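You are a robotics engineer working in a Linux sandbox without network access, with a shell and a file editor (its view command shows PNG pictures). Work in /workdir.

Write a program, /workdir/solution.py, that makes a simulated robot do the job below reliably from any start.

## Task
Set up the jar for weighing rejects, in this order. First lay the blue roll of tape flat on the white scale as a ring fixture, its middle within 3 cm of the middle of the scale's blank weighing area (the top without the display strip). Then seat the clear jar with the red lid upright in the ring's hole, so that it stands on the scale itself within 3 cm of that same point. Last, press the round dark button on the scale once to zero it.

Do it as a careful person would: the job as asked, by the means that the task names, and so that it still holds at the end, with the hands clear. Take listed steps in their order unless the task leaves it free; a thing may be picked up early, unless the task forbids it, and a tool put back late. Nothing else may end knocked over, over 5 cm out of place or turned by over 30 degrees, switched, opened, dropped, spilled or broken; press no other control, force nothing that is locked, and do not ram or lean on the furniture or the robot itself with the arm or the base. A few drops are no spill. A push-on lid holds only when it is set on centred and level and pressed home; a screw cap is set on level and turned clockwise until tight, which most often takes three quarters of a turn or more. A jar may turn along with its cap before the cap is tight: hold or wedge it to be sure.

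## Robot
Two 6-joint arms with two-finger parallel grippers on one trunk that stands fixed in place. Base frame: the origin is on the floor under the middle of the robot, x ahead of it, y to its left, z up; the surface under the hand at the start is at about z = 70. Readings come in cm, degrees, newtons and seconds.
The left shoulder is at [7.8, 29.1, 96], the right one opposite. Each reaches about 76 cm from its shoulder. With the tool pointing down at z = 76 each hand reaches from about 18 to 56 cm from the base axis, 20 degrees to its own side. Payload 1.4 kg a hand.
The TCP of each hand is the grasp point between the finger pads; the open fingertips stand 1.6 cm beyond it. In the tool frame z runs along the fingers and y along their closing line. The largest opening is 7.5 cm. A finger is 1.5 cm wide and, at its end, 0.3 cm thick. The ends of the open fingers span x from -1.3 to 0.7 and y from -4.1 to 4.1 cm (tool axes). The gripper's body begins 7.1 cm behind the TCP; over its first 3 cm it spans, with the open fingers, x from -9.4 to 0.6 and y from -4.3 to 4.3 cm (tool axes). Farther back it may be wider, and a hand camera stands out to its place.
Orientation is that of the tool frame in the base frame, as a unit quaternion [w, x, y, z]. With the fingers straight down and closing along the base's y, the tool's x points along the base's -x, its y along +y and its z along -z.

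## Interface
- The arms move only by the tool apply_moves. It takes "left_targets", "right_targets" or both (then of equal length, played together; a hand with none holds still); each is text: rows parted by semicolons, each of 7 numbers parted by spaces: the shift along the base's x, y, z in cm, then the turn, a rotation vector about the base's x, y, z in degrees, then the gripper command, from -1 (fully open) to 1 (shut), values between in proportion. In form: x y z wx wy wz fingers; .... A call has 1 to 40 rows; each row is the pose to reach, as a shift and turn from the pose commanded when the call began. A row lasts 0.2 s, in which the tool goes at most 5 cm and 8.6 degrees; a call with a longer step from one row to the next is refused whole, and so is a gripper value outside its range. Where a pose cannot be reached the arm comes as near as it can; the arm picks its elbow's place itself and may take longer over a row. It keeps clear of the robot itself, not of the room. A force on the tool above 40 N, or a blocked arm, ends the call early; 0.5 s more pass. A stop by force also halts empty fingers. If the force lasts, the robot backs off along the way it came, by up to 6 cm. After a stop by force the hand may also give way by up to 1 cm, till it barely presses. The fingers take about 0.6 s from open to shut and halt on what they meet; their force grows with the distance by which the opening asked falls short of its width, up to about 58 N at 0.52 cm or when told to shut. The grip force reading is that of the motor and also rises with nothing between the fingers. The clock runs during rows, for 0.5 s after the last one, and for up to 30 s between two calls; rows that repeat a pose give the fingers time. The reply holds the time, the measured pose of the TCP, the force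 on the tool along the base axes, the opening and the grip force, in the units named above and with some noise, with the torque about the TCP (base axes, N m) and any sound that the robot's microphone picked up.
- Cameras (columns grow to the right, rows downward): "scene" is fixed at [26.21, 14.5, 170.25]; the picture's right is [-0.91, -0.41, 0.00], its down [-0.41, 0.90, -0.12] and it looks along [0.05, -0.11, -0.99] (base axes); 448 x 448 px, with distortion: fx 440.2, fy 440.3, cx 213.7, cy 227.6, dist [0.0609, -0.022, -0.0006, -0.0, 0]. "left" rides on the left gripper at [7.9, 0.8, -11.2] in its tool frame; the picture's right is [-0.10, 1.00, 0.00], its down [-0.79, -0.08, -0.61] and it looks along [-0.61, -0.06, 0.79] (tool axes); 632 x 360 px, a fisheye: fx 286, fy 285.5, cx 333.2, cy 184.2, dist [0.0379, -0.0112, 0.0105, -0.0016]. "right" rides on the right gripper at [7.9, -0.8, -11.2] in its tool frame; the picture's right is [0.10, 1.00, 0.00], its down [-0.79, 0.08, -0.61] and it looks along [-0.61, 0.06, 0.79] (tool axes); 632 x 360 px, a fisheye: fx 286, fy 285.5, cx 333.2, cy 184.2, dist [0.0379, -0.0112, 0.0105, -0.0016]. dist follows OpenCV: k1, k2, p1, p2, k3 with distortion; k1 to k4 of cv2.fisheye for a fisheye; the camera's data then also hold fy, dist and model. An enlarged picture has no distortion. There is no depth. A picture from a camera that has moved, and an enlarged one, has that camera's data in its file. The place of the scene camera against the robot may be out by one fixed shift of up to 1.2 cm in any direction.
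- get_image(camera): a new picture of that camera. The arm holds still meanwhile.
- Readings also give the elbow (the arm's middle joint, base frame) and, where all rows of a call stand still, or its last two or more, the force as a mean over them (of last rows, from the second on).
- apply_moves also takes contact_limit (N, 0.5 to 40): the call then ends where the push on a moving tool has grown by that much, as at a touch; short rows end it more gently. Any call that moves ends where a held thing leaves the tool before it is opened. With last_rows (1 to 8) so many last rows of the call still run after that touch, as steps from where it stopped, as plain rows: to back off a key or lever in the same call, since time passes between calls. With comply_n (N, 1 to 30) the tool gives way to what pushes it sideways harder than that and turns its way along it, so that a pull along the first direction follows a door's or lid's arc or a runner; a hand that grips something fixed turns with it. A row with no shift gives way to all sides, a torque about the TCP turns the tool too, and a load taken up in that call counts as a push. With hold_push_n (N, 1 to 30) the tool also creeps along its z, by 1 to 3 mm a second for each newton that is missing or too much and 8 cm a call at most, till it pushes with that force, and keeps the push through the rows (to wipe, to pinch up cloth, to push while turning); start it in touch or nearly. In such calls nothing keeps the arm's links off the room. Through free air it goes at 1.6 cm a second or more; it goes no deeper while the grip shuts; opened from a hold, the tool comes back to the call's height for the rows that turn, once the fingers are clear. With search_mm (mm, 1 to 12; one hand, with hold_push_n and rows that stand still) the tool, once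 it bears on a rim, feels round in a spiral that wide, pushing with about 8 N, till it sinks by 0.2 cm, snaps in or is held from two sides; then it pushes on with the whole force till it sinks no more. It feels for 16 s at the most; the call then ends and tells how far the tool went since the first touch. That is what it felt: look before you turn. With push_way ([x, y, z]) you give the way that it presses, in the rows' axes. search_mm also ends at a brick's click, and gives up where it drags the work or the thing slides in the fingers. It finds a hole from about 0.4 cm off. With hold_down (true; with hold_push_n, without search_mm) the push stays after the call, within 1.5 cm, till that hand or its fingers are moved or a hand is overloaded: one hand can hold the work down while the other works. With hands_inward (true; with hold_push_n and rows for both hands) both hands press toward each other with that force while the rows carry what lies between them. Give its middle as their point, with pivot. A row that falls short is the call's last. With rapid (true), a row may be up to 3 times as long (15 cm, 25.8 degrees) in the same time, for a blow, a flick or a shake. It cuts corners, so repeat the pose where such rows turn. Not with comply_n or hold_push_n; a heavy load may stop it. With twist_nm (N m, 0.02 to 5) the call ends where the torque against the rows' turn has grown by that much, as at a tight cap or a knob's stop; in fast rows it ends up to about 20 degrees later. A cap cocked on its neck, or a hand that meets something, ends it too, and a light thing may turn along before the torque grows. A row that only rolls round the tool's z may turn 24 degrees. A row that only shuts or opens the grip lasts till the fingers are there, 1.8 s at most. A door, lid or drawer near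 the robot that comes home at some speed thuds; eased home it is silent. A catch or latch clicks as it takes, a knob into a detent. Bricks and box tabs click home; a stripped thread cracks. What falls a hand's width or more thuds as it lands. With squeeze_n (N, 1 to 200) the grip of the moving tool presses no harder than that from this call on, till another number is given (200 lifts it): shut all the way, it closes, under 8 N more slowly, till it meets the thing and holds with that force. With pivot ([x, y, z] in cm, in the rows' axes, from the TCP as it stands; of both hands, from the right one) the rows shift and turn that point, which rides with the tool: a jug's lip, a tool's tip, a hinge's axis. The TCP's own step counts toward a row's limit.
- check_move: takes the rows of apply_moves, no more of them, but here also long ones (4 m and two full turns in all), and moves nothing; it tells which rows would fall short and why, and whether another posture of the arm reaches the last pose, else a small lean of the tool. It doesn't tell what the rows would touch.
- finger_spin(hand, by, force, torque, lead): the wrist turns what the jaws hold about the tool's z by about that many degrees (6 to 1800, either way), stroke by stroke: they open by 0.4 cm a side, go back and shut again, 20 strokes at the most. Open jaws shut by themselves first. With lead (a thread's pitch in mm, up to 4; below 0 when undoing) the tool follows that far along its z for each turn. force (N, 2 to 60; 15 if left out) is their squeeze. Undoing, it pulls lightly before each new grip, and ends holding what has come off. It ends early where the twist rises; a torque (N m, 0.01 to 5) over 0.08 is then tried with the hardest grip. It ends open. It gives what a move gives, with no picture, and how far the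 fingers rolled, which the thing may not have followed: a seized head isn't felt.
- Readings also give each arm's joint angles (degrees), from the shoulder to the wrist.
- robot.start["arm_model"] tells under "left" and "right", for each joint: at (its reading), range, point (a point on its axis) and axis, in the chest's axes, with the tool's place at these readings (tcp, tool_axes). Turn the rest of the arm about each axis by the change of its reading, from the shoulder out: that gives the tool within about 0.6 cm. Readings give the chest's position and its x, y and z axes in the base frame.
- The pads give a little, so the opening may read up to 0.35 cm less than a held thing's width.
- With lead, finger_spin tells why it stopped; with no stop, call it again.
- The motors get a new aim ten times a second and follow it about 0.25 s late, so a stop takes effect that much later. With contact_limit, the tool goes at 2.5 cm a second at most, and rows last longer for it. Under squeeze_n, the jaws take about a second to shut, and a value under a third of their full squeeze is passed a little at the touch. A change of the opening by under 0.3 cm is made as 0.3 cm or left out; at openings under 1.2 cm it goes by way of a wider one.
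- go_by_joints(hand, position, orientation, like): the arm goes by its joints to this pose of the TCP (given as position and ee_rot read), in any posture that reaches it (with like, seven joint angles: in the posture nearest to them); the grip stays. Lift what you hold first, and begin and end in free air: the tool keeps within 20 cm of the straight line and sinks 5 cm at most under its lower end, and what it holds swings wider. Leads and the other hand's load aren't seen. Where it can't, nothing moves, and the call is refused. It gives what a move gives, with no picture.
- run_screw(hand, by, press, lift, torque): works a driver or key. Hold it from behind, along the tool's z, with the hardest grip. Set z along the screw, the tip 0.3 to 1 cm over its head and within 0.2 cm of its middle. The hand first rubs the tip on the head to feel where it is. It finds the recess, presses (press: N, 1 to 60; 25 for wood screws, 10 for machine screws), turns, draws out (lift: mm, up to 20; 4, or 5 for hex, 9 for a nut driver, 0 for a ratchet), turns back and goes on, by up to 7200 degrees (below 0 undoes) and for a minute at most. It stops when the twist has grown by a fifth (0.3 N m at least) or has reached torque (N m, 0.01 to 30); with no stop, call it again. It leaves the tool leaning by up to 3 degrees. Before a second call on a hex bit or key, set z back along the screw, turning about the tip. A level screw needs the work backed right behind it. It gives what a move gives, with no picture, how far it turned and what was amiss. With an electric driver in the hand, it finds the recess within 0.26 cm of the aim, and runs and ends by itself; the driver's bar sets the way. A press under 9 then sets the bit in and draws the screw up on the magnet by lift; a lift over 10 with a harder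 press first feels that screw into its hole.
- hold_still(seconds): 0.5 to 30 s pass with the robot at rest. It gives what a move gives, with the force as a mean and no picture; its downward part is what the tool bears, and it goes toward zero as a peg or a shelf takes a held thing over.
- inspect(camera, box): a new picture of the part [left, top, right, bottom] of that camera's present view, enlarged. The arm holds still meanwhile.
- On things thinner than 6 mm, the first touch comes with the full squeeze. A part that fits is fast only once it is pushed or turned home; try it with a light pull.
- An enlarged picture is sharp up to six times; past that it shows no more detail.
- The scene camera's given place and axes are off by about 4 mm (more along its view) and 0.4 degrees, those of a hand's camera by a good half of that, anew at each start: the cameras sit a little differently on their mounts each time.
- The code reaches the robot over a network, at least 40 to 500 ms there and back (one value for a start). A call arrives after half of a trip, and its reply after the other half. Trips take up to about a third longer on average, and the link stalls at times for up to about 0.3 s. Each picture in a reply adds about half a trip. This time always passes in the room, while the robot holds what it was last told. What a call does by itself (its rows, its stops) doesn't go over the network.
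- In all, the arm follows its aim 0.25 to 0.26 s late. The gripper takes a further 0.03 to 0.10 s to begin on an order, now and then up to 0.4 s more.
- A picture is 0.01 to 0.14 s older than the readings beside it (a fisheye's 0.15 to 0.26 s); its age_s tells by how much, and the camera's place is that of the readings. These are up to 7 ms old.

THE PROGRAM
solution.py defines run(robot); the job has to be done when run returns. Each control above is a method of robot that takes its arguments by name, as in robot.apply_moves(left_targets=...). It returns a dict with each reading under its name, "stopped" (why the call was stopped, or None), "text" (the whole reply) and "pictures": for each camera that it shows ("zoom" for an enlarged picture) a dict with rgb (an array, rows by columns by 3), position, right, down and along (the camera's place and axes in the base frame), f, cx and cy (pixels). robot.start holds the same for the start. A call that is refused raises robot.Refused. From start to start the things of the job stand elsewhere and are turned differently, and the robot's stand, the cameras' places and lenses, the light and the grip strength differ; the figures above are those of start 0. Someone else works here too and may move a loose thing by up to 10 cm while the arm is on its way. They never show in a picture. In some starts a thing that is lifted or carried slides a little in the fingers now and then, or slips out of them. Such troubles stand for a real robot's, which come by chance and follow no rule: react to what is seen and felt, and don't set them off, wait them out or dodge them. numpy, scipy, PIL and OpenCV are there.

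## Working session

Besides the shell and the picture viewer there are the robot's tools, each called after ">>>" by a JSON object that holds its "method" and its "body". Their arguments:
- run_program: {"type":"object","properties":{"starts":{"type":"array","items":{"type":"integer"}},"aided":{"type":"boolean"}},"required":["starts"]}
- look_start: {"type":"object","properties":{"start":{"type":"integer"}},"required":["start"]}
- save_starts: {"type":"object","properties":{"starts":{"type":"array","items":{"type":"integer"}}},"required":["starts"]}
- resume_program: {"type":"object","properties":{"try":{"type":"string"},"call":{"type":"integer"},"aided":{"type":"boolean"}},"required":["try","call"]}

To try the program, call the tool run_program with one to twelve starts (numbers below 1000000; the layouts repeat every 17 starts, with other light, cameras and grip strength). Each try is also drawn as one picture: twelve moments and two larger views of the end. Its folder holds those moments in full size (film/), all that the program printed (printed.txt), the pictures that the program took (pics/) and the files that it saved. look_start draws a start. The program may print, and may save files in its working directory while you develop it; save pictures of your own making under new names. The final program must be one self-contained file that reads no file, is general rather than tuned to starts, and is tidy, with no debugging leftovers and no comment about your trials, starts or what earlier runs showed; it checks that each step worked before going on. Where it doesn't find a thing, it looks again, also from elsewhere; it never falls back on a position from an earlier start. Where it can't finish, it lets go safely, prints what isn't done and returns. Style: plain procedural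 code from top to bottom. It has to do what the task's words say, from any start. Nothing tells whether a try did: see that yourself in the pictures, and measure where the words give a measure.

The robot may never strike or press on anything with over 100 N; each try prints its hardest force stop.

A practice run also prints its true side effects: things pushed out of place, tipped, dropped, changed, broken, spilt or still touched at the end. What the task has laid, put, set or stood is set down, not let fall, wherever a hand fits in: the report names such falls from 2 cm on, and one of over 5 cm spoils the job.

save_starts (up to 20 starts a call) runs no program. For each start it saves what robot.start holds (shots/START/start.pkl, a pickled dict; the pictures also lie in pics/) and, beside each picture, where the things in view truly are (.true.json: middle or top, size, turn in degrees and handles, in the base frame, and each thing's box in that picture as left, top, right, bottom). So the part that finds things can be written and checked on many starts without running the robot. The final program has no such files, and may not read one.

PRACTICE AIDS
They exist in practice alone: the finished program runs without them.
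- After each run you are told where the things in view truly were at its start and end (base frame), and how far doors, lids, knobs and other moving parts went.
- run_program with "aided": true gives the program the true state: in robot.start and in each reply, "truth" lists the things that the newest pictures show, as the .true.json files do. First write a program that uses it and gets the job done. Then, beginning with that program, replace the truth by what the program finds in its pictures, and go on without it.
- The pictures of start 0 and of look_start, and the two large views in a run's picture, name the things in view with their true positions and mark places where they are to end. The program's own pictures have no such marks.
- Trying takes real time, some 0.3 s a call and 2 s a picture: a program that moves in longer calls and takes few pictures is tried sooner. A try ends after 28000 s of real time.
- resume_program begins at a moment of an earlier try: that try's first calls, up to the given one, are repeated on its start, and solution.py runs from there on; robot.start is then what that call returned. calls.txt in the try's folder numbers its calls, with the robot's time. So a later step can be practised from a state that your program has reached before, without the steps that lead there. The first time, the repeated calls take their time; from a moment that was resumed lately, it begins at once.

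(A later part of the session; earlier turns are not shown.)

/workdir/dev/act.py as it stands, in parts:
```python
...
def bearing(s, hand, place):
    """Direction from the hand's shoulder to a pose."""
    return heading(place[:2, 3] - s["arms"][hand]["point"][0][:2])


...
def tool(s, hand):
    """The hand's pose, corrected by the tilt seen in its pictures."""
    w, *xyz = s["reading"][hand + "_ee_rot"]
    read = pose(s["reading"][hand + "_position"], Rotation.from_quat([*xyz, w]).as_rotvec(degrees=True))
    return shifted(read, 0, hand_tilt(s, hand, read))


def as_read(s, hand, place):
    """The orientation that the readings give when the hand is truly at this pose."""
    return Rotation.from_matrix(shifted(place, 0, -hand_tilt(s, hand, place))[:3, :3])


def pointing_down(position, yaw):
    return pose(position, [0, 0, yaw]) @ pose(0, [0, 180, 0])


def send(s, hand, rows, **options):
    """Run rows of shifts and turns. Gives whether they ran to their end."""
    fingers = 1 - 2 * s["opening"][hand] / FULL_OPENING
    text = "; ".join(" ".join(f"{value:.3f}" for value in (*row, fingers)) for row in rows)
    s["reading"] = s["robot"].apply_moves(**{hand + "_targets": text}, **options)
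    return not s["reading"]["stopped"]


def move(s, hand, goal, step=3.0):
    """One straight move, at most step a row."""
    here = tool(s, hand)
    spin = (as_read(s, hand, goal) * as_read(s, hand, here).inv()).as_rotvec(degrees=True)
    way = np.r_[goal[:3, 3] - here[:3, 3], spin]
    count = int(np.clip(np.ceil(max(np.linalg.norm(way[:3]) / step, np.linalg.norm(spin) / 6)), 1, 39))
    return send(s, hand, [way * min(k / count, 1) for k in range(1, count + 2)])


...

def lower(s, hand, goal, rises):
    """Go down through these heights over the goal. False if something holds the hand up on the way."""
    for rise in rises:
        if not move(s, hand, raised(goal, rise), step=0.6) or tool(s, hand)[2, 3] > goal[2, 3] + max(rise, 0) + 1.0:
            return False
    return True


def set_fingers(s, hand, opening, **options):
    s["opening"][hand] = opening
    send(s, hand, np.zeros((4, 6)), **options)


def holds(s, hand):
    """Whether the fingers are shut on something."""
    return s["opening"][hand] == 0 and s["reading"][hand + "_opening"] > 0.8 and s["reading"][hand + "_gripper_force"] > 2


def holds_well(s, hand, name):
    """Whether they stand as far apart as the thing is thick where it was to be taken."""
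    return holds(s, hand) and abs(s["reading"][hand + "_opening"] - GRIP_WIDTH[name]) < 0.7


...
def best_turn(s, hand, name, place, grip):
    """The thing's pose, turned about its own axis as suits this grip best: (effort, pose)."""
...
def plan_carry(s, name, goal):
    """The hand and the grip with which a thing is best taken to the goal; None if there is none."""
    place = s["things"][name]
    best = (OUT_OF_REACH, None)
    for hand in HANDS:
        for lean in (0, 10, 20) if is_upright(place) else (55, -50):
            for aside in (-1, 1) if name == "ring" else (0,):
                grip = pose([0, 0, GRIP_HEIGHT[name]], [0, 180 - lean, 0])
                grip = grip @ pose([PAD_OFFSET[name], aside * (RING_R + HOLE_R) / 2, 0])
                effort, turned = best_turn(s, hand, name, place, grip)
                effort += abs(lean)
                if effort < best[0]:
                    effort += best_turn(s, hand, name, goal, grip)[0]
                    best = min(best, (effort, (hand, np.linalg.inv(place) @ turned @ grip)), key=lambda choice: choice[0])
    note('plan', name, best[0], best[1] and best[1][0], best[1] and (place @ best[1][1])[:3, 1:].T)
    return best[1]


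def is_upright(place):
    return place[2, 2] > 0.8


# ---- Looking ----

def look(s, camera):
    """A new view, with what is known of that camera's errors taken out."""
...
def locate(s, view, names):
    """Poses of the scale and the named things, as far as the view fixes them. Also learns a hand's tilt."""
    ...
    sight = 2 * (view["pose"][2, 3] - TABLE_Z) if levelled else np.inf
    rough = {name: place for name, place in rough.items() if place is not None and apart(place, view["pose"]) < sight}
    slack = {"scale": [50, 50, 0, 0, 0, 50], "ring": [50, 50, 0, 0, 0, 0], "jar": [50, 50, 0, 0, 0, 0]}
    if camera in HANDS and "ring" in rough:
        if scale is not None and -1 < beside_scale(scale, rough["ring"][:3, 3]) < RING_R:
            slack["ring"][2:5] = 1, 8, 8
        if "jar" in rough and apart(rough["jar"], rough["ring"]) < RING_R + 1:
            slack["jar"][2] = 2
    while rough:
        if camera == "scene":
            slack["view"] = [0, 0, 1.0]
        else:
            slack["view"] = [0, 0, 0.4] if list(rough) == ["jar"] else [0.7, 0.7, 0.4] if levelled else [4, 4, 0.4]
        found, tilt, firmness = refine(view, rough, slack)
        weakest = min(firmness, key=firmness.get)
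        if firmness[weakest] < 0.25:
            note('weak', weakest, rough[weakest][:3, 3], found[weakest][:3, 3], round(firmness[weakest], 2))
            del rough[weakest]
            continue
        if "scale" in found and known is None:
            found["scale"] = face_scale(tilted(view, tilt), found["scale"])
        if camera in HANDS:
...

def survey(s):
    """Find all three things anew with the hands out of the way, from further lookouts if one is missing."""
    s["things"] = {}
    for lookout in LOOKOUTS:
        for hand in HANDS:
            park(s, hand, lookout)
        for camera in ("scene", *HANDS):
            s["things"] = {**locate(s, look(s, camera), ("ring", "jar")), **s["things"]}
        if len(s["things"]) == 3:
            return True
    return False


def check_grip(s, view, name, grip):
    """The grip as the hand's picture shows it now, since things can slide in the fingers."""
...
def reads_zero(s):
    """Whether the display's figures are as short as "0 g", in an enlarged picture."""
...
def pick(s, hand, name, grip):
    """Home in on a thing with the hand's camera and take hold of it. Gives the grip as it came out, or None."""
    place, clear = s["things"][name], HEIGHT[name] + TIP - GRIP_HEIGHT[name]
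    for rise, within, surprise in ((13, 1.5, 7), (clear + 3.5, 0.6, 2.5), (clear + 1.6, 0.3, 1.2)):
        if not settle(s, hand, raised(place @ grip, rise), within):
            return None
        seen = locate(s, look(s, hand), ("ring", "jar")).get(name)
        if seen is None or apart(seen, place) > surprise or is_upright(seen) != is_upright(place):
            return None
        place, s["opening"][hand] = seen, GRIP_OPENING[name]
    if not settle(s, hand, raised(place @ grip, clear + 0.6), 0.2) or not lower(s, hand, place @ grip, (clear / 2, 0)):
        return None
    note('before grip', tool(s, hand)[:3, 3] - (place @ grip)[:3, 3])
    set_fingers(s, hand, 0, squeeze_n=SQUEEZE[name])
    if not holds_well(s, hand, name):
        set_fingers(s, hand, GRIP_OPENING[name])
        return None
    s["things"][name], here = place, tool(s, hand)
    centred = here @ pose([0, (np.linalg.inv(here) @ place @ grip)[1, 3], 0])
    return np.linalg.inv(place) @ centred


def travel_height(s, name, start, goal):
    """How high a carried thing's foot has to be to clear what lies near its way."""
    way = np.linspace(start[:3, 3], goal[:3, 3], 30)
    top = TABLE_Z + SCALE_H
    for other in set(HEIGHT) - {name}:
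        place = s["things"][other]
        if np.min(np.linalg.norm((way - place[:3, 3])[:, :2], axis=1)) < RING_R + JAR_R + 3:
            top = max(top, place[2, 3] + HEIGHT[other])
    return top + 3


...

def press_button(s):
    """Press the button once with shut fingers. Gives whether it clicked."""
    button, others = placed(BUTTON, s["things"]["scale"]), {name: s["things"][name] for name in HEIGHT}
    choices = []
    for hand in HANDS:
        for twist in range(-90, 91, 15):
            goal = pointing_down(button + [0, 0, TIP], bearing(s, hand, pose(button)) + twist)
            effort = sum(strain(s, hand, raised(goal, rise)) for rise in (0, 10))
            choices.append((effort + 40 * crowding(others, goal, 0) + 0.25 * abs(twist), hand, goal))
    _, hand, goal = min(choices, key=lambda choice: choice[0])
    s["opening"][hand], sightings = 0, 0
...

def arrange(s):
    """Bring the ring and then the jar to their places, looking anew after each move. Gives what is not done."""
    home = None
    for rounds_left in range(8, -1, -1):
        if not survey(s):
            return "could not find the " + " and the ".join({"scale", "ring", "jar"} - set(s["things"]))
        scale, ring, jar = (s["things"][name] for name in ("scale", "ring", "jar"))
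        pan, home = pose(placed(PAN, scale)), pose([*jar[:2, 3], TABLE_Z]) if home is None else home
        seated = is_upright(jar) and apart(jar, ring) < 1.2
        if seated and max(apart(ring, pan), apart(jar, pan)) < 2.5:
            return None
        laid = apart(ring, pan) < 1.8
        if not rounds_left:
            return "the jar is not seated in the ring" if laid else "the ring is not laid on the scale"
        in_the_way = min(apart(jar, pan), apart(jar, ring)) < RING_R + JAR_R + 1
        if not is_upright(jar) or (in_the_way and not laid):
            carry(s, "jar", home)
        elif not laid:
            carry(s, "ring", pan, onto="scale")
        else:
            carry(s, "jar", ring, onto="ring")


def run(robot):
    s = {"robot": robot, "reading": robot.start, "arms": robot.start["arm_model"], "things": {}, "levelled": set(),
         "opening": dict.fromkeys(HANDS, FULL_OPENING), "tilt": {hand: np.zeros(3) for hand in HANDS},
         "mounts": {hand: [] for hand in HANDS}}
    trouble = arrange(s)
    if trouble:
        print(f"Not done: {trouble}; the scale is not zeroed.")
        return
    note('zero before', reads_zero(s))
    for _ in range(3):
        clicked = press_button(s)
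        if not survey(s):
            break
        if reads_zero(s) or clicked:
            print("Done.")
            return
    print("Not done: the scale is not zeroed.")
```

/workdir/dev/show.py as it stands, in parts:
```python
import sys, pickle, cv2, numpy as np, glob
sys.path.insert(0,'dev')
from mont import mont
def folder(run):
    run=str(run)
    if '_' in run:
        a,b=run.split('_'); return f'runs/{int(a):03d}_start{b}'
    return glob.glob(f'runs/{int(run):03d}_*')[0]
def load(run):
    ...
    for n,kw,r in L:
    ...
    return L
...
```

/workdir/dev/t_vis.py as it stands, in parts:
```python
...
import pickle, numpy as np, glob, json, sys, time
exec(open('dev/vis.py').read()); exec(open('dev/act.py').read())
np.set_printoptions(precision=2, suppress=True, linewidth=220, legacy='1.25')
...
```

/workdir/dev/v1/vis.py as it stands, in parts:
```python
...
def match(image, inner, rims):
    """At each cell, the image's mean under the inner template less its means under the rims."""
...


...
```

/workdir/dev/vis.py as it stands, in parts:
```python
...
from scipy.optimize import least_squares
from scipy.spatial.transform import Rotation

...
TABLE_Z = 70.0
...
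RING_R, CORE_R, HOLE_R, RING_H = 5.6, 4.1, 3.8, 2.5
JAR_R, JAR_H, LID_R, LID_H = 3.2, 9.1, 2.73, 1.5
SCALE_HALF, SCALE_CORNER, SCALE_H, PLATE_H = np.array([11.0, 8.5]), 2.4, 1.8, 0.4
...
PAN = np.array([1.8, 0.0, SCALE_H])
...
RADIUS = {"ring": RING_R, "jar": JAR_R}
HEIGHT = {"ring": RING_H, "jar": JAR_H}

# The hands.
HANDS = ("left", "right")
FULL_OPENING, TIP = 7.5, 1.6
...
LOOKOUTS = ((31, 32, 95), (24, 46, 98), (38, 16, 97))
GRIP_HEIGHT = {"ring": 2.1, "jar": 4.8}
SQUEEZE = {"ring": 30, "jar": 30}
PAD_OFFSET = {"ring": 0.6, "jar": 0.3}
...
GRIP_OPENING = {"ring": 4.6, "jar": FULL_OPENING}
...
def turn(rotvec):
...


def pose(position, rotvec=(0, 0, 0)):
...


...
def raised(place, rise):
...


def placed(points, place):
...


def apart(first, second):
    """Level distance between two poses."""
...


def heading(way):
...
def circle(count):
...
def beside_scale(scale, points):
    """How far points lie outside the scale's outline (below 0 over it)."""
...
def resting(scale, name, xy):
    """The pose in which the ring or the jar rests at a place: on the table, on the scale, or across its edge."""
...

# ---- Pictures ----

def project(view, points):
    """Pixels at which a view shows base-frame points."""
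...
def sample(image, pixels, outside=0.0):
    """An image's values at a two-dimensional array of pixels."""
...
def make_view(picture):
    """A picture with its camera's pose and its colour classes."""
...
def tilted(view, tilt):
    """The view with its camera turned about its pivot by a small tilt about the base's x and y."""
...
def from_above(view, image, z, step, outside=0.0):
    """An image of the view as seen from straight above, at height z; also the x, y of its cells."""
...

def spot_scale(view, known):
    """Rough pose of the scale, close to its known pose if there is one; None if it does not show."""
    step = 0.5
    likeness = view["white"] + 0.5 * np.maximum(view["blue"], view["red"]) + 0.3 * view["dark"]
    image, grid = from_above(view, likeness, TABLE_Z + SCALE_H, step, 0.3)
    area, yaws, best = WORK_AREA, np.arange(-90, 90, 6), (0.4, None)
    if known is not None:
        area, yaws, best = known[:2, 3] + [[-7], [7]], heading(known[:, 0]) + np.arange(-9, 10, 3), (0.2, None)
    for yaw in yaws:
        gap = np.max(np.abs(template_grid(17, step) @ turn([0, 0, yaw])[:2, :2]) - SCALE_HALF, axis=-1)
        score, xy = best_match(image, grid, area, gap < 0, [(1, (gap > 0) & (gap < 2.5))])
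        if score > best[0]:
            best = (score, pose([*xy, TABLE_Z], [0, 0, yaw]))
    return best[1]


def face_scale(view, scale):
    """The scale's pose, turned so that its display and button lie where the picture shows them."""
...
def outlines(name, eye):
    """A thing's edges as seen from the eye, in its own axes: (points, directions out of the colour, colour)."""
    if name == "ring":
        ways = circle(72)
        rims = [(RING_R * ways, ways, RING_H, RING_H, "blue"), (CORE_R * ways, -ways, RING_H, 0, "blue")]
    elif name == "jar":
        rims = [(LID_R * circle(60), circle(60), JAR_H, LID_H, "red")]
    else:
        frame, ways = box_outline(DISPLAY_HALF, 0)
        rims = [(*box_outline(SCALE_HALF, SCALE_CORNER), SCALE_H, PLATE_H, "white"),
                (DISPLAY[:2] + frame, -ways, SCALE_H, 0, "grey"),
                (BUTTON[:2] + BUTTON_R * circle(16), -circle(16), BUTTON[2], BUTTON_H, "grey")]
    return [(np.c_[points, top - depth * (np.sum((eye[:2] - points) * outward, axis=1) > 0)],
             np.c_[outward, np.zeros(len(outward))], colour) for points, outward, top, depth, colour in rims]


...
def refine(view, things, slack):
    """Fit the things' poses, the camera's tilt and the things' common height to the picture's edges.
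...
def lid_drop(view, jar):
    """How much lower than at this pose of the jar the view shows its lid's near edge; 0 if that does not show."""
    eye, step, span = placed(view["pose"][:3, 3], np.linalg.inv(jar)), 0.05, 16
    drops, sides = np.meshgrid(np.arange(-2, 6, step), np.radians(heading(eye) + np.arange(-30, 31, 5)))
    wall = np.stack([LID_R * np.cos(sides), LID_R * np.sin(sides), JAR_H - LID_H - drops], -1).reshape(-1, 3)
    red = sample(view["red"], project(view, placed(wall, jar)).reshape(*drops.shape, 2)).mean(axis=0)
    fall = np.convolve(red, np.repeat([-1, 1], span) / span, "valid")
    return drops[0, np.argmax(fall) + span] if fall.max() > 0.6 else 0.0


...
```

View /workdir/pics/m1.png

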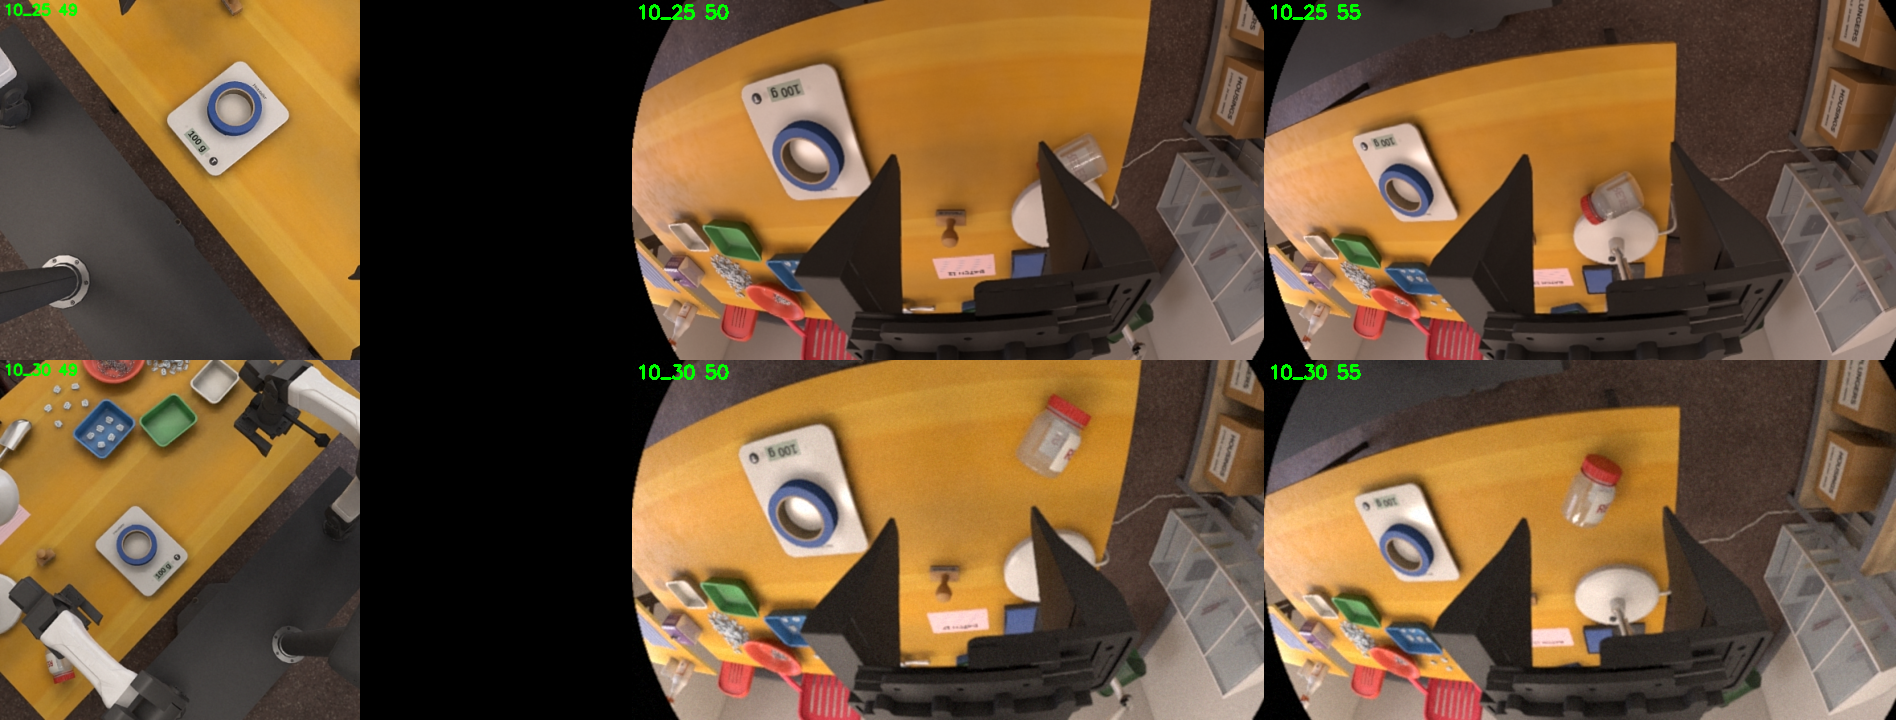

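```bash
cd /workdir; python - <<'E'
p='dev/vis.py'; t=open(p).read()
t=t.replace('from scipy.spatial.transform import Rotation','from scipy.spatial.transform import Rotation, Slerp')
t=t.replace('HEIGHT = {"ring": RING_H, "jar": JAR_H}','HEIGHT = {"ring": RING_H, "jar": JAR_H, "scale": SCALE_H}')
t=t.replace('GRIP_HEIGHT = {"ring": 2.1, "jar": 4.8}\nSQUEEZE = {"ring": 30, "jar": 30}','GRIP_HEIGHT = {"ring": 2.1, "jar": 5.0}\nSQUEEZE = {"ring": 30, "jar": 12}')
t=t.replace('np.arange(-2, 6, step)','np.arange(-2, 3.5, step)')
t=t.replace('''# ---- Pictures ----
''','''def lying(lid, yaw):
    """The pose of the jar on its side, from the middle of its lid and the direction in which that points."""
    return pose(lid, [0, 0, yaw]) @ pose([LID_H / 2 - JAR_H, 0, 0], [0, 90, 0])


def is_upright(place):
    return place[2, 2] > 0.8


# ---- Pictures ----
''')
t=t.replace('''def spot_scale(view, known):''','''def wall_contrast(view, jar):
    """How clearly the view shows the two sides of the jar's clear body at this pose."""
    side = np.cross(view["pose"][:3, 3] - jar[:3, 3], jar[:3, 2])
    axis = placed(np.outer(np.linspace(0.5, JAR_H - LID_H - 1.5, 12), [0, 0, 1]), jar)
    inner, outer = (sample(view["shade"]["white"], np.array([
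        project(view, axis + sign * r * side / np.linalg.norm(side)) for sign in (-1, 1)])) for r in (JAR_R - 0.6, JAR_R + 0.8))
    return np.min(np.median(np.abs(inner - outer), axis=1))


def spot_lying(view, scale):
    """Pose of the jar on its side, from the outline of its lid; None if it does not show."""
    ways, step, best = circle(24), 0.5, (0.0, None)
    rims = np.vstack([np.c_[LID_R * ways, np.full(len(ways), z)] for z in (JAR_H - LID_H, JAR_H)])
    count, labels = cv2.connectedComponents(cv2.morphologyEx(view["red"], cv2.MORPH_OPEN, np.ones((3, 3))).astype(np.uint8))
    for label in np.flatnonzero(np.bincount(labels.ravel(), minlength=count)[1:] > 80) + 1:
        image, grid = from_above(view, (labels == label).astype(np.float32), TABLE_Z + JAR_R, step)
        if not 5 < image.sum() * step ** 2 < 50:
            continue
        lid = resting(scale, "jar", np.tensordot(image, grid) / image.sum())[:3, 3] + [0, 0, JAR_R]
        extent = np.max(np.argwhere(labels == label)[:, ::-1] @ ways.T, axis=0) + 0.4
        size = np.linalg.norm(lid - view["pose"][:3, 3]) / view["f"]

        def misses(x):
            shown = project(view, placed(rims, lying(lid + x[:3], x[3])))
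            return np.r_[(np.max(shown @ ways.T, axis=0) - extent) * size, 0.2 * x[2]]

        fit = min((least_squares(misses, [0, 0, 0, yaw], x_scale=[1, 1, 1, 20], max_nfev=25) for yaw in range(0, 180, 45)),
                  key=lambda fit: fit.cost)
        for yaw in (fit.x[3], fit.x[3] + 180):
            jar = lying(lid + fit.x[:3], yaw)
            note('lying?', lid + fit.x[:3], round(yaw), round(fit.cost, 3), round(wall_contrast(view, jar), 3))
            if fit.cost < 0.3 and wall_contrast(view, jar) > best[0]:
                best = (wall_contrast(view, jar), jar)
    return best[1]


def spot_scale(view, known):''')
open(p,'w').write(t)

p='dev/act.py'; t=open(p).read()
a=t.index('def move(s, hand, goal, step=3.0)'); b=t.index('def lower(')
t=t[:a]+'''def rows_to(s, hand, goal, step):
    """Rows that lead straight to a pose, at most step apart. A wide turn goes by way of an untwisted wrist."""
    here = tool(s, hand)
    keys = [here, goal]
    if Rotation.from_matrix(goal[:3, :3].T @ here[:3, :3]).magnitude() > np.radians(120):
        middle = (here[:3, 3] + goal[:3, 3]) / 2
        keys.insert(1, pointing_down(middle, bearing(s, hand, pose(middle))))
    turns = Rotation.concatenate([as_read(s, hand, key) * as_read(s, hand, here).inv() for key in keys])
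    shift, sweep = goal[:3, 3] - here[:3, 3], np.degrees((turns[1:] * turns[:-1].inv()).magnitude())
    count = int(np.clip(np.ceil(max(np.linalg.norm(shift) / step, len(sweep) * sweep.max() / 6)), 1, 39))
    parts = np.minimum(np.arange(1, count + 2) / count, 1)
    return np.c_[np.outer(parts, shift), Slerp(np.linspace(0, 1, len(keys)), turns)(parts).as_rotvec(degrees=True)]


def move(s, hand, goal, step=3.0):
    return send(s, hand, rows_to(s, hand, goal, step))


def settle(s, hand, goal, within, step=3.0):
    """Come to rest at a pose. Small errors of height are left, as the joints' friction makes reversals coarse."""
    aim = goal
    for _ in range(4):
        if not move(s, hand, aim, step):
            return False
        here = tool(s, hand)
        above = here[2, 3] - goal[2, 3]
        if apart(here, goal) < within and abs(above) < 0.5 + within:
            return True
        aim = raised(goal, above - 0.05) if abs(above) < 0.5 else goal
    return apart(here, goal) < within + 0.5 and abs(above) < 1.5


'''+t[b:]
t=t.replace('goal[2, 3] + max(rise, 0) + 1.0','goal[2, 3] + rise + 1.0')
t=t.replace('''def set_fingers(''','''def touch_down(s, hand):
    """Go on down in small steps until something bears the hand."""
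    for _ in range(25):
        before = tool(s, hand)[2, 3]
        if not send(s, hand, [[0, 0, -0.6, 0, 0, 0]] * 2) or before - tool(s, hand)[2, 3] < 0.25:
            return


def set_fingers(''')
t=t.replace('''def is_upright(place):
    return place[2, 2] > 0.8


''','')
t=t.replace('(55, -50)','(50, -50)')
# locate
t=t.replace('''    while rough:
        if camera == "scene":''','''    found, tilt = {}, np.zeros(2)
    while rough:
        if camera == "scene":''')
a=t.index('        found, tilt, firmness = refine(view, rough, slack)'); b=t.index('def survey(')
t=t[:a]+'''        fitted, fitted_tilt, firmness = refine(view, rough, slack)
        weakest = min(firmness, key=firmness.get)
        if firmness[weakest] >= 0.25:
            found, tilt = fitted, fitted_tilt
            break
        note('weak', weakest, rough[weakest][:3, 3], fitted[weakest][:3, 3], round(firmness[weakest], 2))
        del rough[weakest]
    view = tilted(view, tilt)
    if "scale" in found and known is None:
        found["scale"] = face_scale(view, found["scale"])
    if camera in HANDS:
        s["tilt"][camera] += turn([0, 0, -bearing(s, camera, tool(s, camera))]) @ [*tilt, 0]
        s["levelled"] |= {camera} if "scale" in found and firmness["scale"] > 0.4 else set()
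        if "jar" in names and "jar" not in found:
            found["jar"] = spot_lying(view, scale)
    found = {name: place for name, place in found.items() if place is not None}
    note(camera, s["tilt"].get(camera, ''), {n: (p[:3, 3], round(heading(p[:, 0]), 1) if n == 'scale' else round(np.degrees(np.arccos(min(p[2, 2], 1)))), round(firmness.get(n, 0), 2) if rough else 0) for n, p in found.items()})
    return found


'''+t[b:]
t=t.replace('''            s["things"] = {**locate(s, look(s, camera), ("ring", "jar")), **s["things"]}
''','''            s["things"] = {**locate(s, look(s, camera), set(RADIUS) - set(s["things"]) | {"ring"}), **s["things"]}
''') if False else t
t=t.replace('''    if name == "jar":
        note('held', name, grip[2, 3] + lid_drop(view, place))
        return raised(grip, lid_drop(view, place))
''','''    if name == "jar":
        if not holds_well(s, view["camera"], name):
            return raised(grip, JAR_H + TIP - grip[2, 3])
        note('held', name, grip[2, 3] + lid_drop(view, place))
        return raised(grip, lid_drop(view, place)) if grip[2, 2] < -0.9 else grip
''')
a=t.index('def travel_height('); b=t.index('def press_button(')
t=t[:a]+'''def travel_heights(s, name, way):
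    """For points on a carried thing's way, the least heights of its foot that safely clear the other things."""
    heights = np.full(len(way), TABLE_Z)
    for other in set(s["things"]) - {name}:
        place = s["things"][other]
        gaps = beside_scale(place, way) if other == "scale" else np.linalg.norm((way - place[:3, 3])[:, :2], axis=1) - RADIUS[other]
        gaps = np.maximum(gaps - RADIUS[name] - 2, 0)
        if gaps.min() == 0:
            heights = np.maximum(heights, place[2, 3] + HEIGHT[other] - gaps)
    return heights + 3


def bring_over(s, hand, name, grip, goal):
    """Lift the held thing and take it low over the table to above the goal. Gives its height over that, or None."""
    here = tool(s, hand)
    start = here @ np.linalg.inv(grip)
    parts = np.linspace(0, 1, 50)
    heights = travel_heights(s, name, start[:3, 3] + np.outer(parts, goal[:3, 3] - start[:3, 3]))
    heights += 0 if is_upright(start) else 2
    if not move(s, hand, raised(here, heights[0] + grip[2, 3] - here[2, 3]), step=1.5) or not holds(s, hand):
        return None
    rows = rows_to(s, hand, goal @ grip, step=1.5)
    rows[:, 2] = np.interp(np.arange(1, len(rows) + 1) / (len(rows) - 1), parts, heights - heights[0])
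    return heights[-1] - goal[2, 3] if send(s, hand, rows) and holds(s, hand) else None


def set_down(s, hand, name, grip, goal, onto=None):
    """Take the held thing to the goal and lower it there. Gives whether it got down.

    onto names the thing that the goal lies on; the hand's camera then homes in on that.
    """
    goal, rim = best_turn(s, hand, name, goal, grip)[1].copy(), RING_H if onto == "ring" else 0
    rise = bring_over(s, hand, name, grip, goal)
    if rise is None:
        return False
    for back in (0, 7, -7) if onto else ():
        if back and not settle(s, hand, raised(goal, rise) @ grip @ pose([back, 0, 0]), 1.0, step=2.0):
            return False
        view = look(s, hand)
        grip = check_grip(s, view, name, grip)
        seen = locate(s, view, ("ring",) if rim else ())
        if onto in seen:
            goal[:3, 3] = seen["ring"][:3, 3] if rim else placed(PAN, seen["scale"])
            if back and not settle(s, hand, raised(goal, rise) @ grip, 1.0, step=2.0):
                return False
            break
        if back < 0:
            return False
    for _ in range(3):
        if not settle(s, hand, raised(goal, rim + 1.8) @ grip, 0.3):
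            return False
        view = look(s, hand)
        grip = check_grip(s, view, name, grip)
        if rim:
            goal[:3, 3] = locate(s, view, ("ring",)).get("ring", goal)[:3, 3]
        if (onto and not holds_well(s, hand, name)) or not settle(s, hand, raised(goal, rim + 0.9) @ grip, 0.2):
            return False
        if lower(s, hand, goal @ grip, (1.0, 0.2) if rim else (0.2,)):
            note('down', tool(s, hand)[:3, 3] - (goal @ grip)[:3, 3])
            return True
        note('held up', tool(s, hand)[:3, 3] - (goal @ grip)[:3, 3])
        if not holds_well(s, hand, name):
            return False
    return False


def let_go(s, hand, opening):
    """Open the fingers, once what they hold stands on something, and draw back a little."""
    if holds(s, hand):
        touch_down(s, hand)
        set_fingers(s, hand, opening)
        move(s, hand, raised(tool(s, hand), 2.0), step=1.0)


def carry(s, name, goal, onto=None):
    """Move a thing to the goal, or else back to where it was taken from. Gives whether it was set down at the goal."""
    plan = plan_carry(s, name, goal)
    if plan is None:
        return False
    hand, grip = plan[0], pick(s, plan[0], name, plan[1])
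    if grip is None:
        return False
    origin = resting(s["things"]["scale"], name, s["things"][name][:2, 3])
    arrived = set_down(s, hand, name, check_grip(s, look(s, hand), name, grip), goal, onto) and holds(s, hand)
    for _ in range(0 if arrived else 2):
        if not holds(s, hand) or set_down(s, hand, name, check_grip(s, look(s, hand), name, grip), origin):
            break
    let_go(s, hand, GRIP_OPENING[name])
    return arrived


'''+t[b:]
t=t.replace('{name: s["things"][name] for name in HEIGHT}','{name: s["things"][name] for name in RADIUS}')
a=t.index('def arrange(')
t=t[:a]+'''def arrange(s):
    """Bring the ring and then the jar to their places, looking anew after each move. Gives what is not done."""
    set_down_well = s["set down well"]
    for rounds_left in range(10, -1, -1):
        if not survey(s):
            return "could not find the " + " and the ".join(set(HEIGHT) - set(s["things"]))
        scale, ring, jar = (s["things"][name] for name in ("scale", "ring", "jar"))
        pan, home = pose(placed(PAN, scale)), s.setdefault("jar's home", pose([*jar[:2, 3], TABLE_Z]))
        seated = set_down_well["jar"] and is_upright(jar) and apart(jar, ring) < 1.2
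        if seated and max(apart(ring, pan), apart(jar, pan)) < 2.5:
            return None
        laid = set_down_well["ring"] and apart(ring, pan) < 1.8
        if not rounds_left:
            return "the jar is not seated in the ring" if laid else "the ring is not laid on the scale"
        in_the_way = min(apart(jar, pan), apart(jar, ring)) < RING_R + JAR_R + 1
        if not is_upright(jar) or (in_the_way and not laid):
            carry(s, "jar", home)
        elif not laid:
            set_down_well["ring"] = carry(s, "ring", pan, onto="scale")
        else:
            set_down_well["jar"] = carry(s, "jar", ring, onto="ring")


def zero_scale(s):
    """Press the button; again only if it neither clicked nor zeroed the display. Gives what is not done."""
    for _ in range(3):
        clicked = press_button(s)
        if not survey(s):
            break
        if reads_zero(s) or clicked:
            return None
    return "the button did not answer"


def run(robot):
    s = {"robot": robot, "reading": robot.start, "arms": robot.start["arm_model"], "things": {}, "levelled": set(),
         "opening": dict.fromkeys(HANDS, FULL_OPENING), "tilt": {hand: np.zeros(3) for hand in HANDS},
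         "mounts": {hand: [] for hand in HANDS}, "set down well": dict.fromkeys(RADIUS, False)}
    trouble = arrange(s)
    if trouble:
        print(f"Not done: {trouble}; the scale is not zeroed.")
        return
    note('zero before', reads_zero(s))
    trouble = zero_scale(s) or arrange(s)
    print(f"Not done: {trouble}." if trouble else "Done.")
'''
open(p,'w').write(t)
E
cat dev/vis.py dev/act.py dev/wrap.py > solution.py
cat > dev/t_lie.py <<'E'
"""Offline: lying-jar fits on logged hand pictures. args RUN_START from"""
import sys; sys.path.insert(0,'dev'); sys.path.insert(0,'.')
from show import load
import solution as S, numpy as np, time
class R:
    def get_image(self, camera): return self.r
def replay(run, first, last=999, quiet=True):
    L=load(run); rob=R()
    s={"robot":rob,"reading":L[0][2],"arms":L[0][2]['arm_model'],"things":{},"levelled":set(),"tilt":{h:np.zeros(3) for h in S.HANDS},"mounts":{h:[] for h in S.HANDS}}
    note=S.note
    for i,(n,kw,r) in enumerate(L[:last+1]):
        if 'left_position' in r: s['reading']=r
        if n=='get_image' and (i<8 or i>=first):
            rob.r=r; S.note=(lambda *a:None) if i<first else note
            if i>=first: print(i,kw['camera'],[(t['name'],t['centre'],t['tilt']) for t in r.get('truth',[]) if 'jar' in t['name']])
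            t0=time.time(); f=S.locate(s,S.look(s,kw['camera']),('ring','jar')); s['things']={**f,**s['things']}
    S.note=note
if __name__=='__main__': replay(sys.argv[1],*map(int,sys.argv[2:]))
E
python dev/t_lie.py 10_25 49 | cut -c1-170;python dev/t_lie.py 10_30 49| cut -c1-170
```

```text
49 scene [('reject jar', [46.4, 45.9, 73.2], 90), ('jar lid', [48.3, 42.4, 73.2], 90)]
   * scene  {'scale': (([39.79,  7.75, 70.23]), 0.0, 0.89), 'ring': (([41.6 ,  8.12, 72.03]), 0, 0.99)}
50 left [('reject jar', [46.8, 46.2, 73.2], 90), ('jar lid', [48.8, 42.6, 73.2], 90)]
   * left [-0.12 -0.96  0.  ] {'scale': (([39.96,  6.67, 69.77]), 0.0, 0.85), 'ring': (([41.8 ,  7.04, 71.57]), 0, 0.95)}
51 right [('reject jar', [46.8, 46.2, 73.2], 90), ('jar lid', [48.8, 42.6, 73.2], 90)]
   * lying? [ 35.89 -40.77 100.17] -86 83.592 0.023
   * lying? [ 35.89 -40.77 100.17] 94 83.592 0.018
   * right [ 2.19 -0.46  0.  ] {'scale': (([36.41,  7.42, 69.86]), 5.7, 0.77), 'ring': (([38.17,  8.04, 71.66]), 0, 0.95)}
54 scene [('reject jar', [46.8, 46.2, 73.2], 90), ('jar lid', [48.8, 42.6, 73.2], 90)]
   * scene  {'scale': (([39.79,  7.75, 70.22]), 0.0, 0.89), 'ring': (([41.6 ,  8.12, 72.02]), 0, 0.99)}
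55 left [('reject jar', [46.8, 46.2, 73.2], 90), ('jar lid', [48.8, 42.6, 73.2], 90)]
   * weak jar [44.2 43.1 70. ] [43.86 44.18 69.7 ] 0.16
   * lying? [51.69 41.69 70.23] 114 0.695 0.006
   * lying? [51.69 41.69 70.23] 294 0.695 0.206
   * left [-0.55 -0.8   0.  ] {'scale': (([40.11,  6.39, 69.7 ]), 0.1, 0.88), 'ring': (([41.94,  6.79, 71.5 ]), 0, 0.54)}
56 right [('reject jar', [46.8, 46.2, 73.2], 90), ('jar lid', [48.8, 42.6, 73.2], 90)]
   * right [ 2.52 -0.06  0.  ] {'scale': (([34.86,  8.04, 69.79]), 5.8, 0.78), 'ring': (([36.63,  8.7 , 71.59]), 0, 0.95)}
59 scene [('reject jar', [46.8, 46.2, 73.2], 90), ('jar lid', [48.8, 42.6, 73.2], 90)]
   * scene  {'scale': (([39.79,  7.75, 70.23]), -0.0, 0.89), 'ring': (([41.6 ,  8.12, 72.03]), 0, 0.96)}
60 left [('reject jar', [46.8, 46.2, 73.2], 90), ('jar lid', [48.8, 42.6, 73.2], 90)]
   * weak jar [45.7 38.6 70. ] [46.56 38.54 69.87] 0.23
   * lying? [48.55 42.68 73.3 ] 115 0.14 0.01
   * lying? [48.55 42.68 73.3 ] 295 0.14 0.269
   * left [ 0.19 -0.77  0.  ] {'scale': (([39.81,  6.91, 69.9 ]), -0.1, 0.6), 'ring': (([41.67,  7.25, 71.7 ]), 0, 0.94), 'jar': (([45.09, 50.28, 73.3 ]), 90, 0)}
61 right [('reject jar', [46.8, 46.2, 73.2], 90), ('jar lid', [48.8, 42.6, 73.2], 90)]
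   * weak jar [41.2 35.9 70. ] [40.51 36.03 69.99] 0.16
   * lying? [42.77 43.42 73.52] 118 0.122 0.027
   * lying? [42.77 43.42 73.52] 298 0.122 0.0
   * right [ 2.09 -0.25  0.  ] {'scale': (([37.73,  7.09, 70.  ]), 5.3, 0.79), 'ring': (([39.51,  7.67, 71.8 ]), 0, 0.95), 'jar': (([46.66, 36.03, 73.52]), 90, 0)}
49 scene [('reject jar', [33.7, 43.5, 73.2], 90), ('jar lid', [30.2, 45.4, 73.2], 90)]
   * weak jar [30.7 44.6 70. ] [29.61 45.13 69.98] 0.17
   * scene  {'scale': (([41.22,  7.21, 69.98]), 0.1, 0.93), 'ring': (([42.87,  7.26, 71.78]), 0, 0.74)}
50 left [('reject jar', [33.7, 43.5, 73.2], 90), ('jar lid', [30.2, 45.4, 73.2], 90)]
   * lying? [30.85 45.91 71.53] 150 0.144 0.289
   * lying? [30.85 45.91 71.53] 330 0.144 0.011
   * left [2.76 2.56 0.  ] {'scale': (([39.81,  6.57, 69.74]), -0.7, 0.86), 'ring': (([41.56,  6.55, 71.54]), 0, 0.77), 'jar': (([38.08, 41.72, 71.53]), 90, 0)}
51 right [('reject jar', [33.7, 43.5, 73.2], 90), ('jar lid', [30.2, 45.4, 73.2], 90)]
   * right [-2.42 -1.22  0.  ] {'scale': (([42.36,  6.46, 69.8 ]), -3.3, 0.82), 'ring': (([44.05,  6.48, 71.6 ]), 0, 0.97)}
54 scene [('reject jar', [33.7, 43.5, 73.2], 90), ('jar lid', [30.2, 45.4, 73.2], 90)]
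   * scene  {'scale': (([41.22,  7.21, 69.98]), 0.1, 0.93), 'ring': (([42.88,  7.25, 71.78]), 0, 0.9)}
55 left [('reject jar', [33.7, 43.5, 73.2], 90), ('jar lid', [30.2, 45.4, 73.2], 90)]
   * weak jar [28.  46.4 70. ] [26.93 46.8  69.72] 0.09
   * lying? [30.91 45.85 72.42] -28 0.052 0.015
   * lying? [30.91 45.85 72.42] 152 0.052 0.296
   * left [2.62 2.56 0.  ] {'scale': (([39.95,  7.19, 69.74]), -0.3, 0.84), 'ring': (([41.7 ,  7.2 , 71.54]), 0, 0.52), 'jar': (([38.29, 41.94, 72.42]), 90, 0)}
56 right [('reject jar', [33.7, 43.5, 73.2], 90), ('jar lid', [30.2, 45.4, 73.2], 90)]
   * right [-1.83 -1.44  0.  ] {'scale': (([43.48,  6.05, 69.63]), -3.2, 0.81), 'ring': (([45.14,  6.06, 71.43]), 0, 0.61)}
59 scene [('reject jar', [33.7, 43.5, 73.2], 90), ('jar lid', [30.2, 45.4, 73.2], 90)]
   * weak jar [30.7 44.6 70. ] [32.64 44.32 69.95] 0.05
   * scene  {'scale': (([41.23,  7.2 , 69.93]), 0.0, 0.64), 'ring': (([42.87,  7.23, 71.73]), 0, 0.57)}
60 left [('reject jar', [33.7, 43.5, 73.2], 90), ('jar lid', [30.2, 45.4, 73.2], 90)]
   * lying? [31.11 53.61 64.07] 168 3.869 0.005
   * lying? [31.11 53.61 64.07] 348 3.869 0.0
   * left [3.14 2.69 0.  ] {'scale': (([39.61,  6.45, 69.92]), -0.6, 0.63), 'ring': (([41.32,  6.47, 71.72]), 0, 0.89)}
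61 right [('reject jar', [33.7, 43.5, 73.2], 90), ('jar lid', [30.2, 45.4, 73.2], 90)]
   * right [-2.41 -1.13  0.  ] {'scale': (([41.27,  6.82, 70.09]), -3.2, 0.89), 'ring': (([42.99,  6.82, 71.89]), 0, 0.94)}
```

```bash
cd /workdir; python - <<'E'
p='dev/vis.py'; t=open(p).read()
t=t.replace('''            return np.r_[(np.max(shown @ ways.T, axis=0) - extent) * size, 0.2 * x[2]]

        fit = min((least_squares(misses, [0, 0, 0, yaw], x_scale=[1, 1, 1, 20], max_nfev=25) for yaw in range(0, 180, 45)),
                  key=lambda fit: fit.cost)''','''            return np.r_[(np.max(shown @ ways.T, axis=0) - extent) * size + x[4], 0.5 * x[2], 2 * x[4]]

        fits = [least_squares(misses, [0, 0, 0, yaw, 0], x_scale="jac", max_nfev=25) for yaw in range(0, 180, 45)]
        fit = min(fits, key=lambda fit: fit.cost)''')
t=t.replace('circle(24), 0.5, (0.0, None)','circle(24), 0.5, (0.08, None)')
open(p,'w').write(t)
E
cat dev/vis.py dev/act.py dev/wrap.py > solution.py
python dev/t_lie.py 10_25 49 | grep 'lying?'; python dev/t_lie.py 10_30 49| grep 'lying?'
cat > dev/t_false.py <<'E'
import sys; sys.path.insert(0,'dev'); sys.path.insert(0,'.')
from show import load
import solution as S, numpy as np, glob
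from multiprocessing import Pool
def job(run):
    L=load(run); out=[]; rd=L[0][2]
    for i,(n,kw,r) in enumerate(L):
        if 'left_position' in r: rd=r
        if n=='get_image' and kw['camera']!='scene' and rd[kw['camera']+'_gripper_force']<4:
            t=[t for t in r['truth'] if t['name']=='reject jar']
            if t and t[0]['tilt']>10: continue
            got=[]; S.note=lambda *a: got.append(a)
            S.spot_lying(S.make_view(r['pictures'][kw['camera']]),None)
            for k in range(0,len(got),2): out.append((got[k][3],max(got[k][4],got[k+1][4]),run,i))
    return out
if __name__=='__main__':
    runs=[d.split('/')[1].replace('start','').lstrip('0') for d in glob.glob('runs/01[01]_*')]
    res=sorted(sum(Pool(8).map(job,runs),[]))
    print(len(res)); print(res[:25])
E
nproc; time python dev/t_false.py
```

```text
   * lying? [ 53.43 -52.77  91.44] -28 215.112 0.003
   * lying? [ 53.43 -52.77  91.44] 152 215.112 0.089
   * lying? [49.1  42.07 73.03] -64 0.448 0.219
   * lying? [49.1  42.07 73.03] 116 0.448 0.007
   * lying? [48.64 42.81 73.13] 115 0.134 0.01
   * lying? [48.64 42.81 73.13] 295 0.134 0.258
   * lying? [42.88 43.95 73.21] 118 0.118 0.029
   * lying? [42.88 43.95 73.21] 298 0.118 0.0
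   * lying? [30.51 45.38 72.98] -30 0.131 0.004
   * lying? [30.51 45.38 72.98] 150 0.131 0.254
   * lying? [30.62 45.87 73.1 ] -28 0.051 0.015
   * lying? [30.62 45.87 73.1 ] 152 0.051 0.281
   * lying? [30.84 47.17 71.96] 154 3.106 0.013
   * lying? [30.84 47.17 71.96] 334 3.106 0.0
2
141
[(0.374, 0.207, '11_20', 108), (0.384, 0.194, '11_20', 91), (0.413, 0.087, '10_17', 62), (0.414, 0.04, '10_21', 62), (0.452, 0.115, '10_17', 80), (0.485, 0.123, '10_26', 61), (0.5, 0.137, '10_26', 78), (0.5, 0.192, '11_19', 76), (0.503, 0.203, '11_19', 59), (0.504, 0.16, '10_21', 81), (0.628, 0.062, '10_21', 82), (0.648, 0.067, '10_21', 63), (0.648, 0.073, '11_20', 109), (0.674, 0.137, '10_20', 4), (0.674, 0.137, '11_20', 4), (0.682, 0.269, '11_25', 70), (0.687, 0.12, '11_20', 23), (0.692, 0.269, '11_25', 87), (0.704, 0.131, '10_20', 14), (0.711, 0.124, '10_20', 43), (0.731, 0.066, '11_20', 92), (0.756, 0.195, '10_17', 34), (0.765, 0.115, '11_20', 61), (0.778, 0.117, '11_20', 34), (0.78, 0.143, '10_17', 4)]
real	0m4.718s
user	0m8.278s
sys	0m0.826s
```

```bash
cd /workdir; python - <<'E'
import re,glob,numpy as np,collections
d=collections.defaultdict(list)
for f in glob.glob('runs/0[01][019]_*/printed.txt'):
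    if '/000' in f or '/001' in f: continue
    for l in open(f):
        m=re.match(r"\s+\* (scene|left|right) .*'jar': \(\(\[[^]]*\]\), \d+, ([\d.]+)\)",l)
        if m: d[m.group(1)].append(float(m.group(2)))
for k,v in d.items(): print(k,len(v),np.sort(v)[:30])
E
```

```text
scene 72 [0.5  0.5  0.5  0.5  0.51 0.51 0.61 0.62 0.87 0.87 0.9  0.9  0.9  0.9
 0.9  0.9  0.91 0.93 0.93 0.93 0.93 0.93 0.93 0.93 0.93 0.93 0.94 0.94
 0.97 0.97]
left 145 [0.52 0.54 0.66 0.66 0.68 0.72 0.72 0.73 0.73 0.74 0.74 0.74 0.74 0.74
 0.76 0.77 0.77 0.77 0.77 0.78 0.79 0.8  0.8  0.8  0.8  0.81 0.81 0.81
 0.82 0.82]
right 47 [0.4  0.47 0.49 0.5  0.53 0.54 0.57 0.57 0.58 0.61 0.61 0.61 0.65 0.65
 0.65 0.66 0.67 0.68 0.7  0.7  0.76 0.78 0.83 0.83 0.84 0.86 0.87 0.87
 0.87 0.9 ]
```

```bash
cd /workdir; python - <<'E'
p='dev/vis.py'; t=open(p).read()
t=t.replace('''
# The hands.''','''LEAST_FIRMNESS = {"ring": 0.25, "jar": 0.4, "scale": 0.25}

# The hands.''')
open(p,'w').write(t)
p='dev/act.py'; t=open(p).read()
t=t.replace('''        weakest = min(firmness, key=firmness.get)
        if firmness[weakest] >= 0.25:''','''        weakest = min(firmness, key=lambda name: firmness[name] / LEAST_FIRMNESS[name])
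        if firmness[weakest] >= LEAST_FIRMNESS[weakest]:''')
t=t.replace('''    s["things"] = {}
    for lookout''','''    s["things"] = s.pop("seen from close by", {})
    for lookout''')
t=t.replace('''        if seen is None or apart(seen, place) > surprise or is_upright(seen) != is_upright(place):
            return None
        place, s["opening"][hand] = seen, GRIP_OPENING[name]''','''        if seen is not None and is_upright(seen) != is_upright(place):
            s["seen from close by"] = {name: seen}
            return None
        if seen is None or apart(seen, place) > surprise:
            return None
        place, s["opening"][hand] = seen, GRIP_OPENING[name]''')
open(p,'w').write(t)
E
cat dev/vis.py dev/act.py dev/wrap.py > solution.py; tail -15 runs/010_start30/calls.txt | cut -c1-100 | head -6
```

```text
47 64.2 s apply_moves
48 66.0 s apply_moves
49 66.3 s get_image
50 67.2 s get_image
51 67.8 s get_image
52 69.9 s apply_moves
```

>>> {"method": "resume_program", "body": {"try": "runs/010_start30", "call": 48, "aided": true}}

```text
start 30: the program ran to its end; ended at 151 s after 63 calls; force stops 0; side effects: pick jar tipped; pick jar was dropped, not set down; picture: runs/012_start30/film.png
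truly, at the start (base frame, cm): masking tape middle [45.8, -17.5, 71.2], turned 90.0 degrees; kitchen scale pan top [41.8, 7.0, 71.8], turned -90.0 degrees; reject jar middle [39.1, 40.5, 74.4], turned 157.0 degrees; kitchen scale tare button middle [31.4, 1.5, 71.9], slid to -0.0 (shut 0.0, open 0.2); jar lid middle [39.1, 40.5, 78.4], turned 157.0 degrees; kitchen scale middle [40.0, 7.0, 70.9], turned -90.0 degrees; rubber stamp middle [58.0, 27.0, 73.4], turned -95.0 degrees; desk lamp middle [62.5, 36.6, 92.8], turned 20.0 degrees; white parts tray middle [60.5, -45.0, 71.5], turned 93.0 degrees; green parts tray middle [61.5, -26.0, 71.7], turned 84.0 degrees
truly, at the end (base frame, cm): masking tape middle [41.7, 7.0, 73.0], turned 58.0 degrees; kitchen scale pan top [41.8, 7.0, 71.8], turned -90.0 degrees; reject jar middle [33.7, 43.5, 73.2], turned 85.0 degrees; kitchen scale tare button middle [31.4, 1.5, 71.9], slid to -0.0 (shut 0.0, open 0.2); jar lid middle [30.2, 45.4, 73.2], turned 85.0 degrees; desk lamp middle [62.5, 36.6, 92.8], turned 20.0 degrees; kitchen scale middle [40.0, 7.0, 70.9], turned -90.0 degrees; rubber stamp middle [58.0, 27.0, 73.4], turned -95.0 degrees; green parts tray middle [61.5, -26.0, 71.7], turned 84.0 degrees; white parts tray middle [60.5, -45.0, 71.5], turned 93.0 degrees
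truly, parts that move: kitchen scale tare button slides from 0 (shut) to 2 (open) mm: -0 at the start, -0 to -0 on the way, -0 at the end; desk lamp switch slides from 0 (shut) to 2 (open) mm: -0 at the start, -0 to -0 on the way, -0 at the end
```

```bash
cd /workdir; ls runs | tail -2; python dev/summ.py 12
```

```text
011_start30
012_start30
012_start30 64 calls 149s 0.1@73.0 37.4@73.2 d37.4 Not done: the ring is not laid on the scale; the scale is not zeroed. 
```

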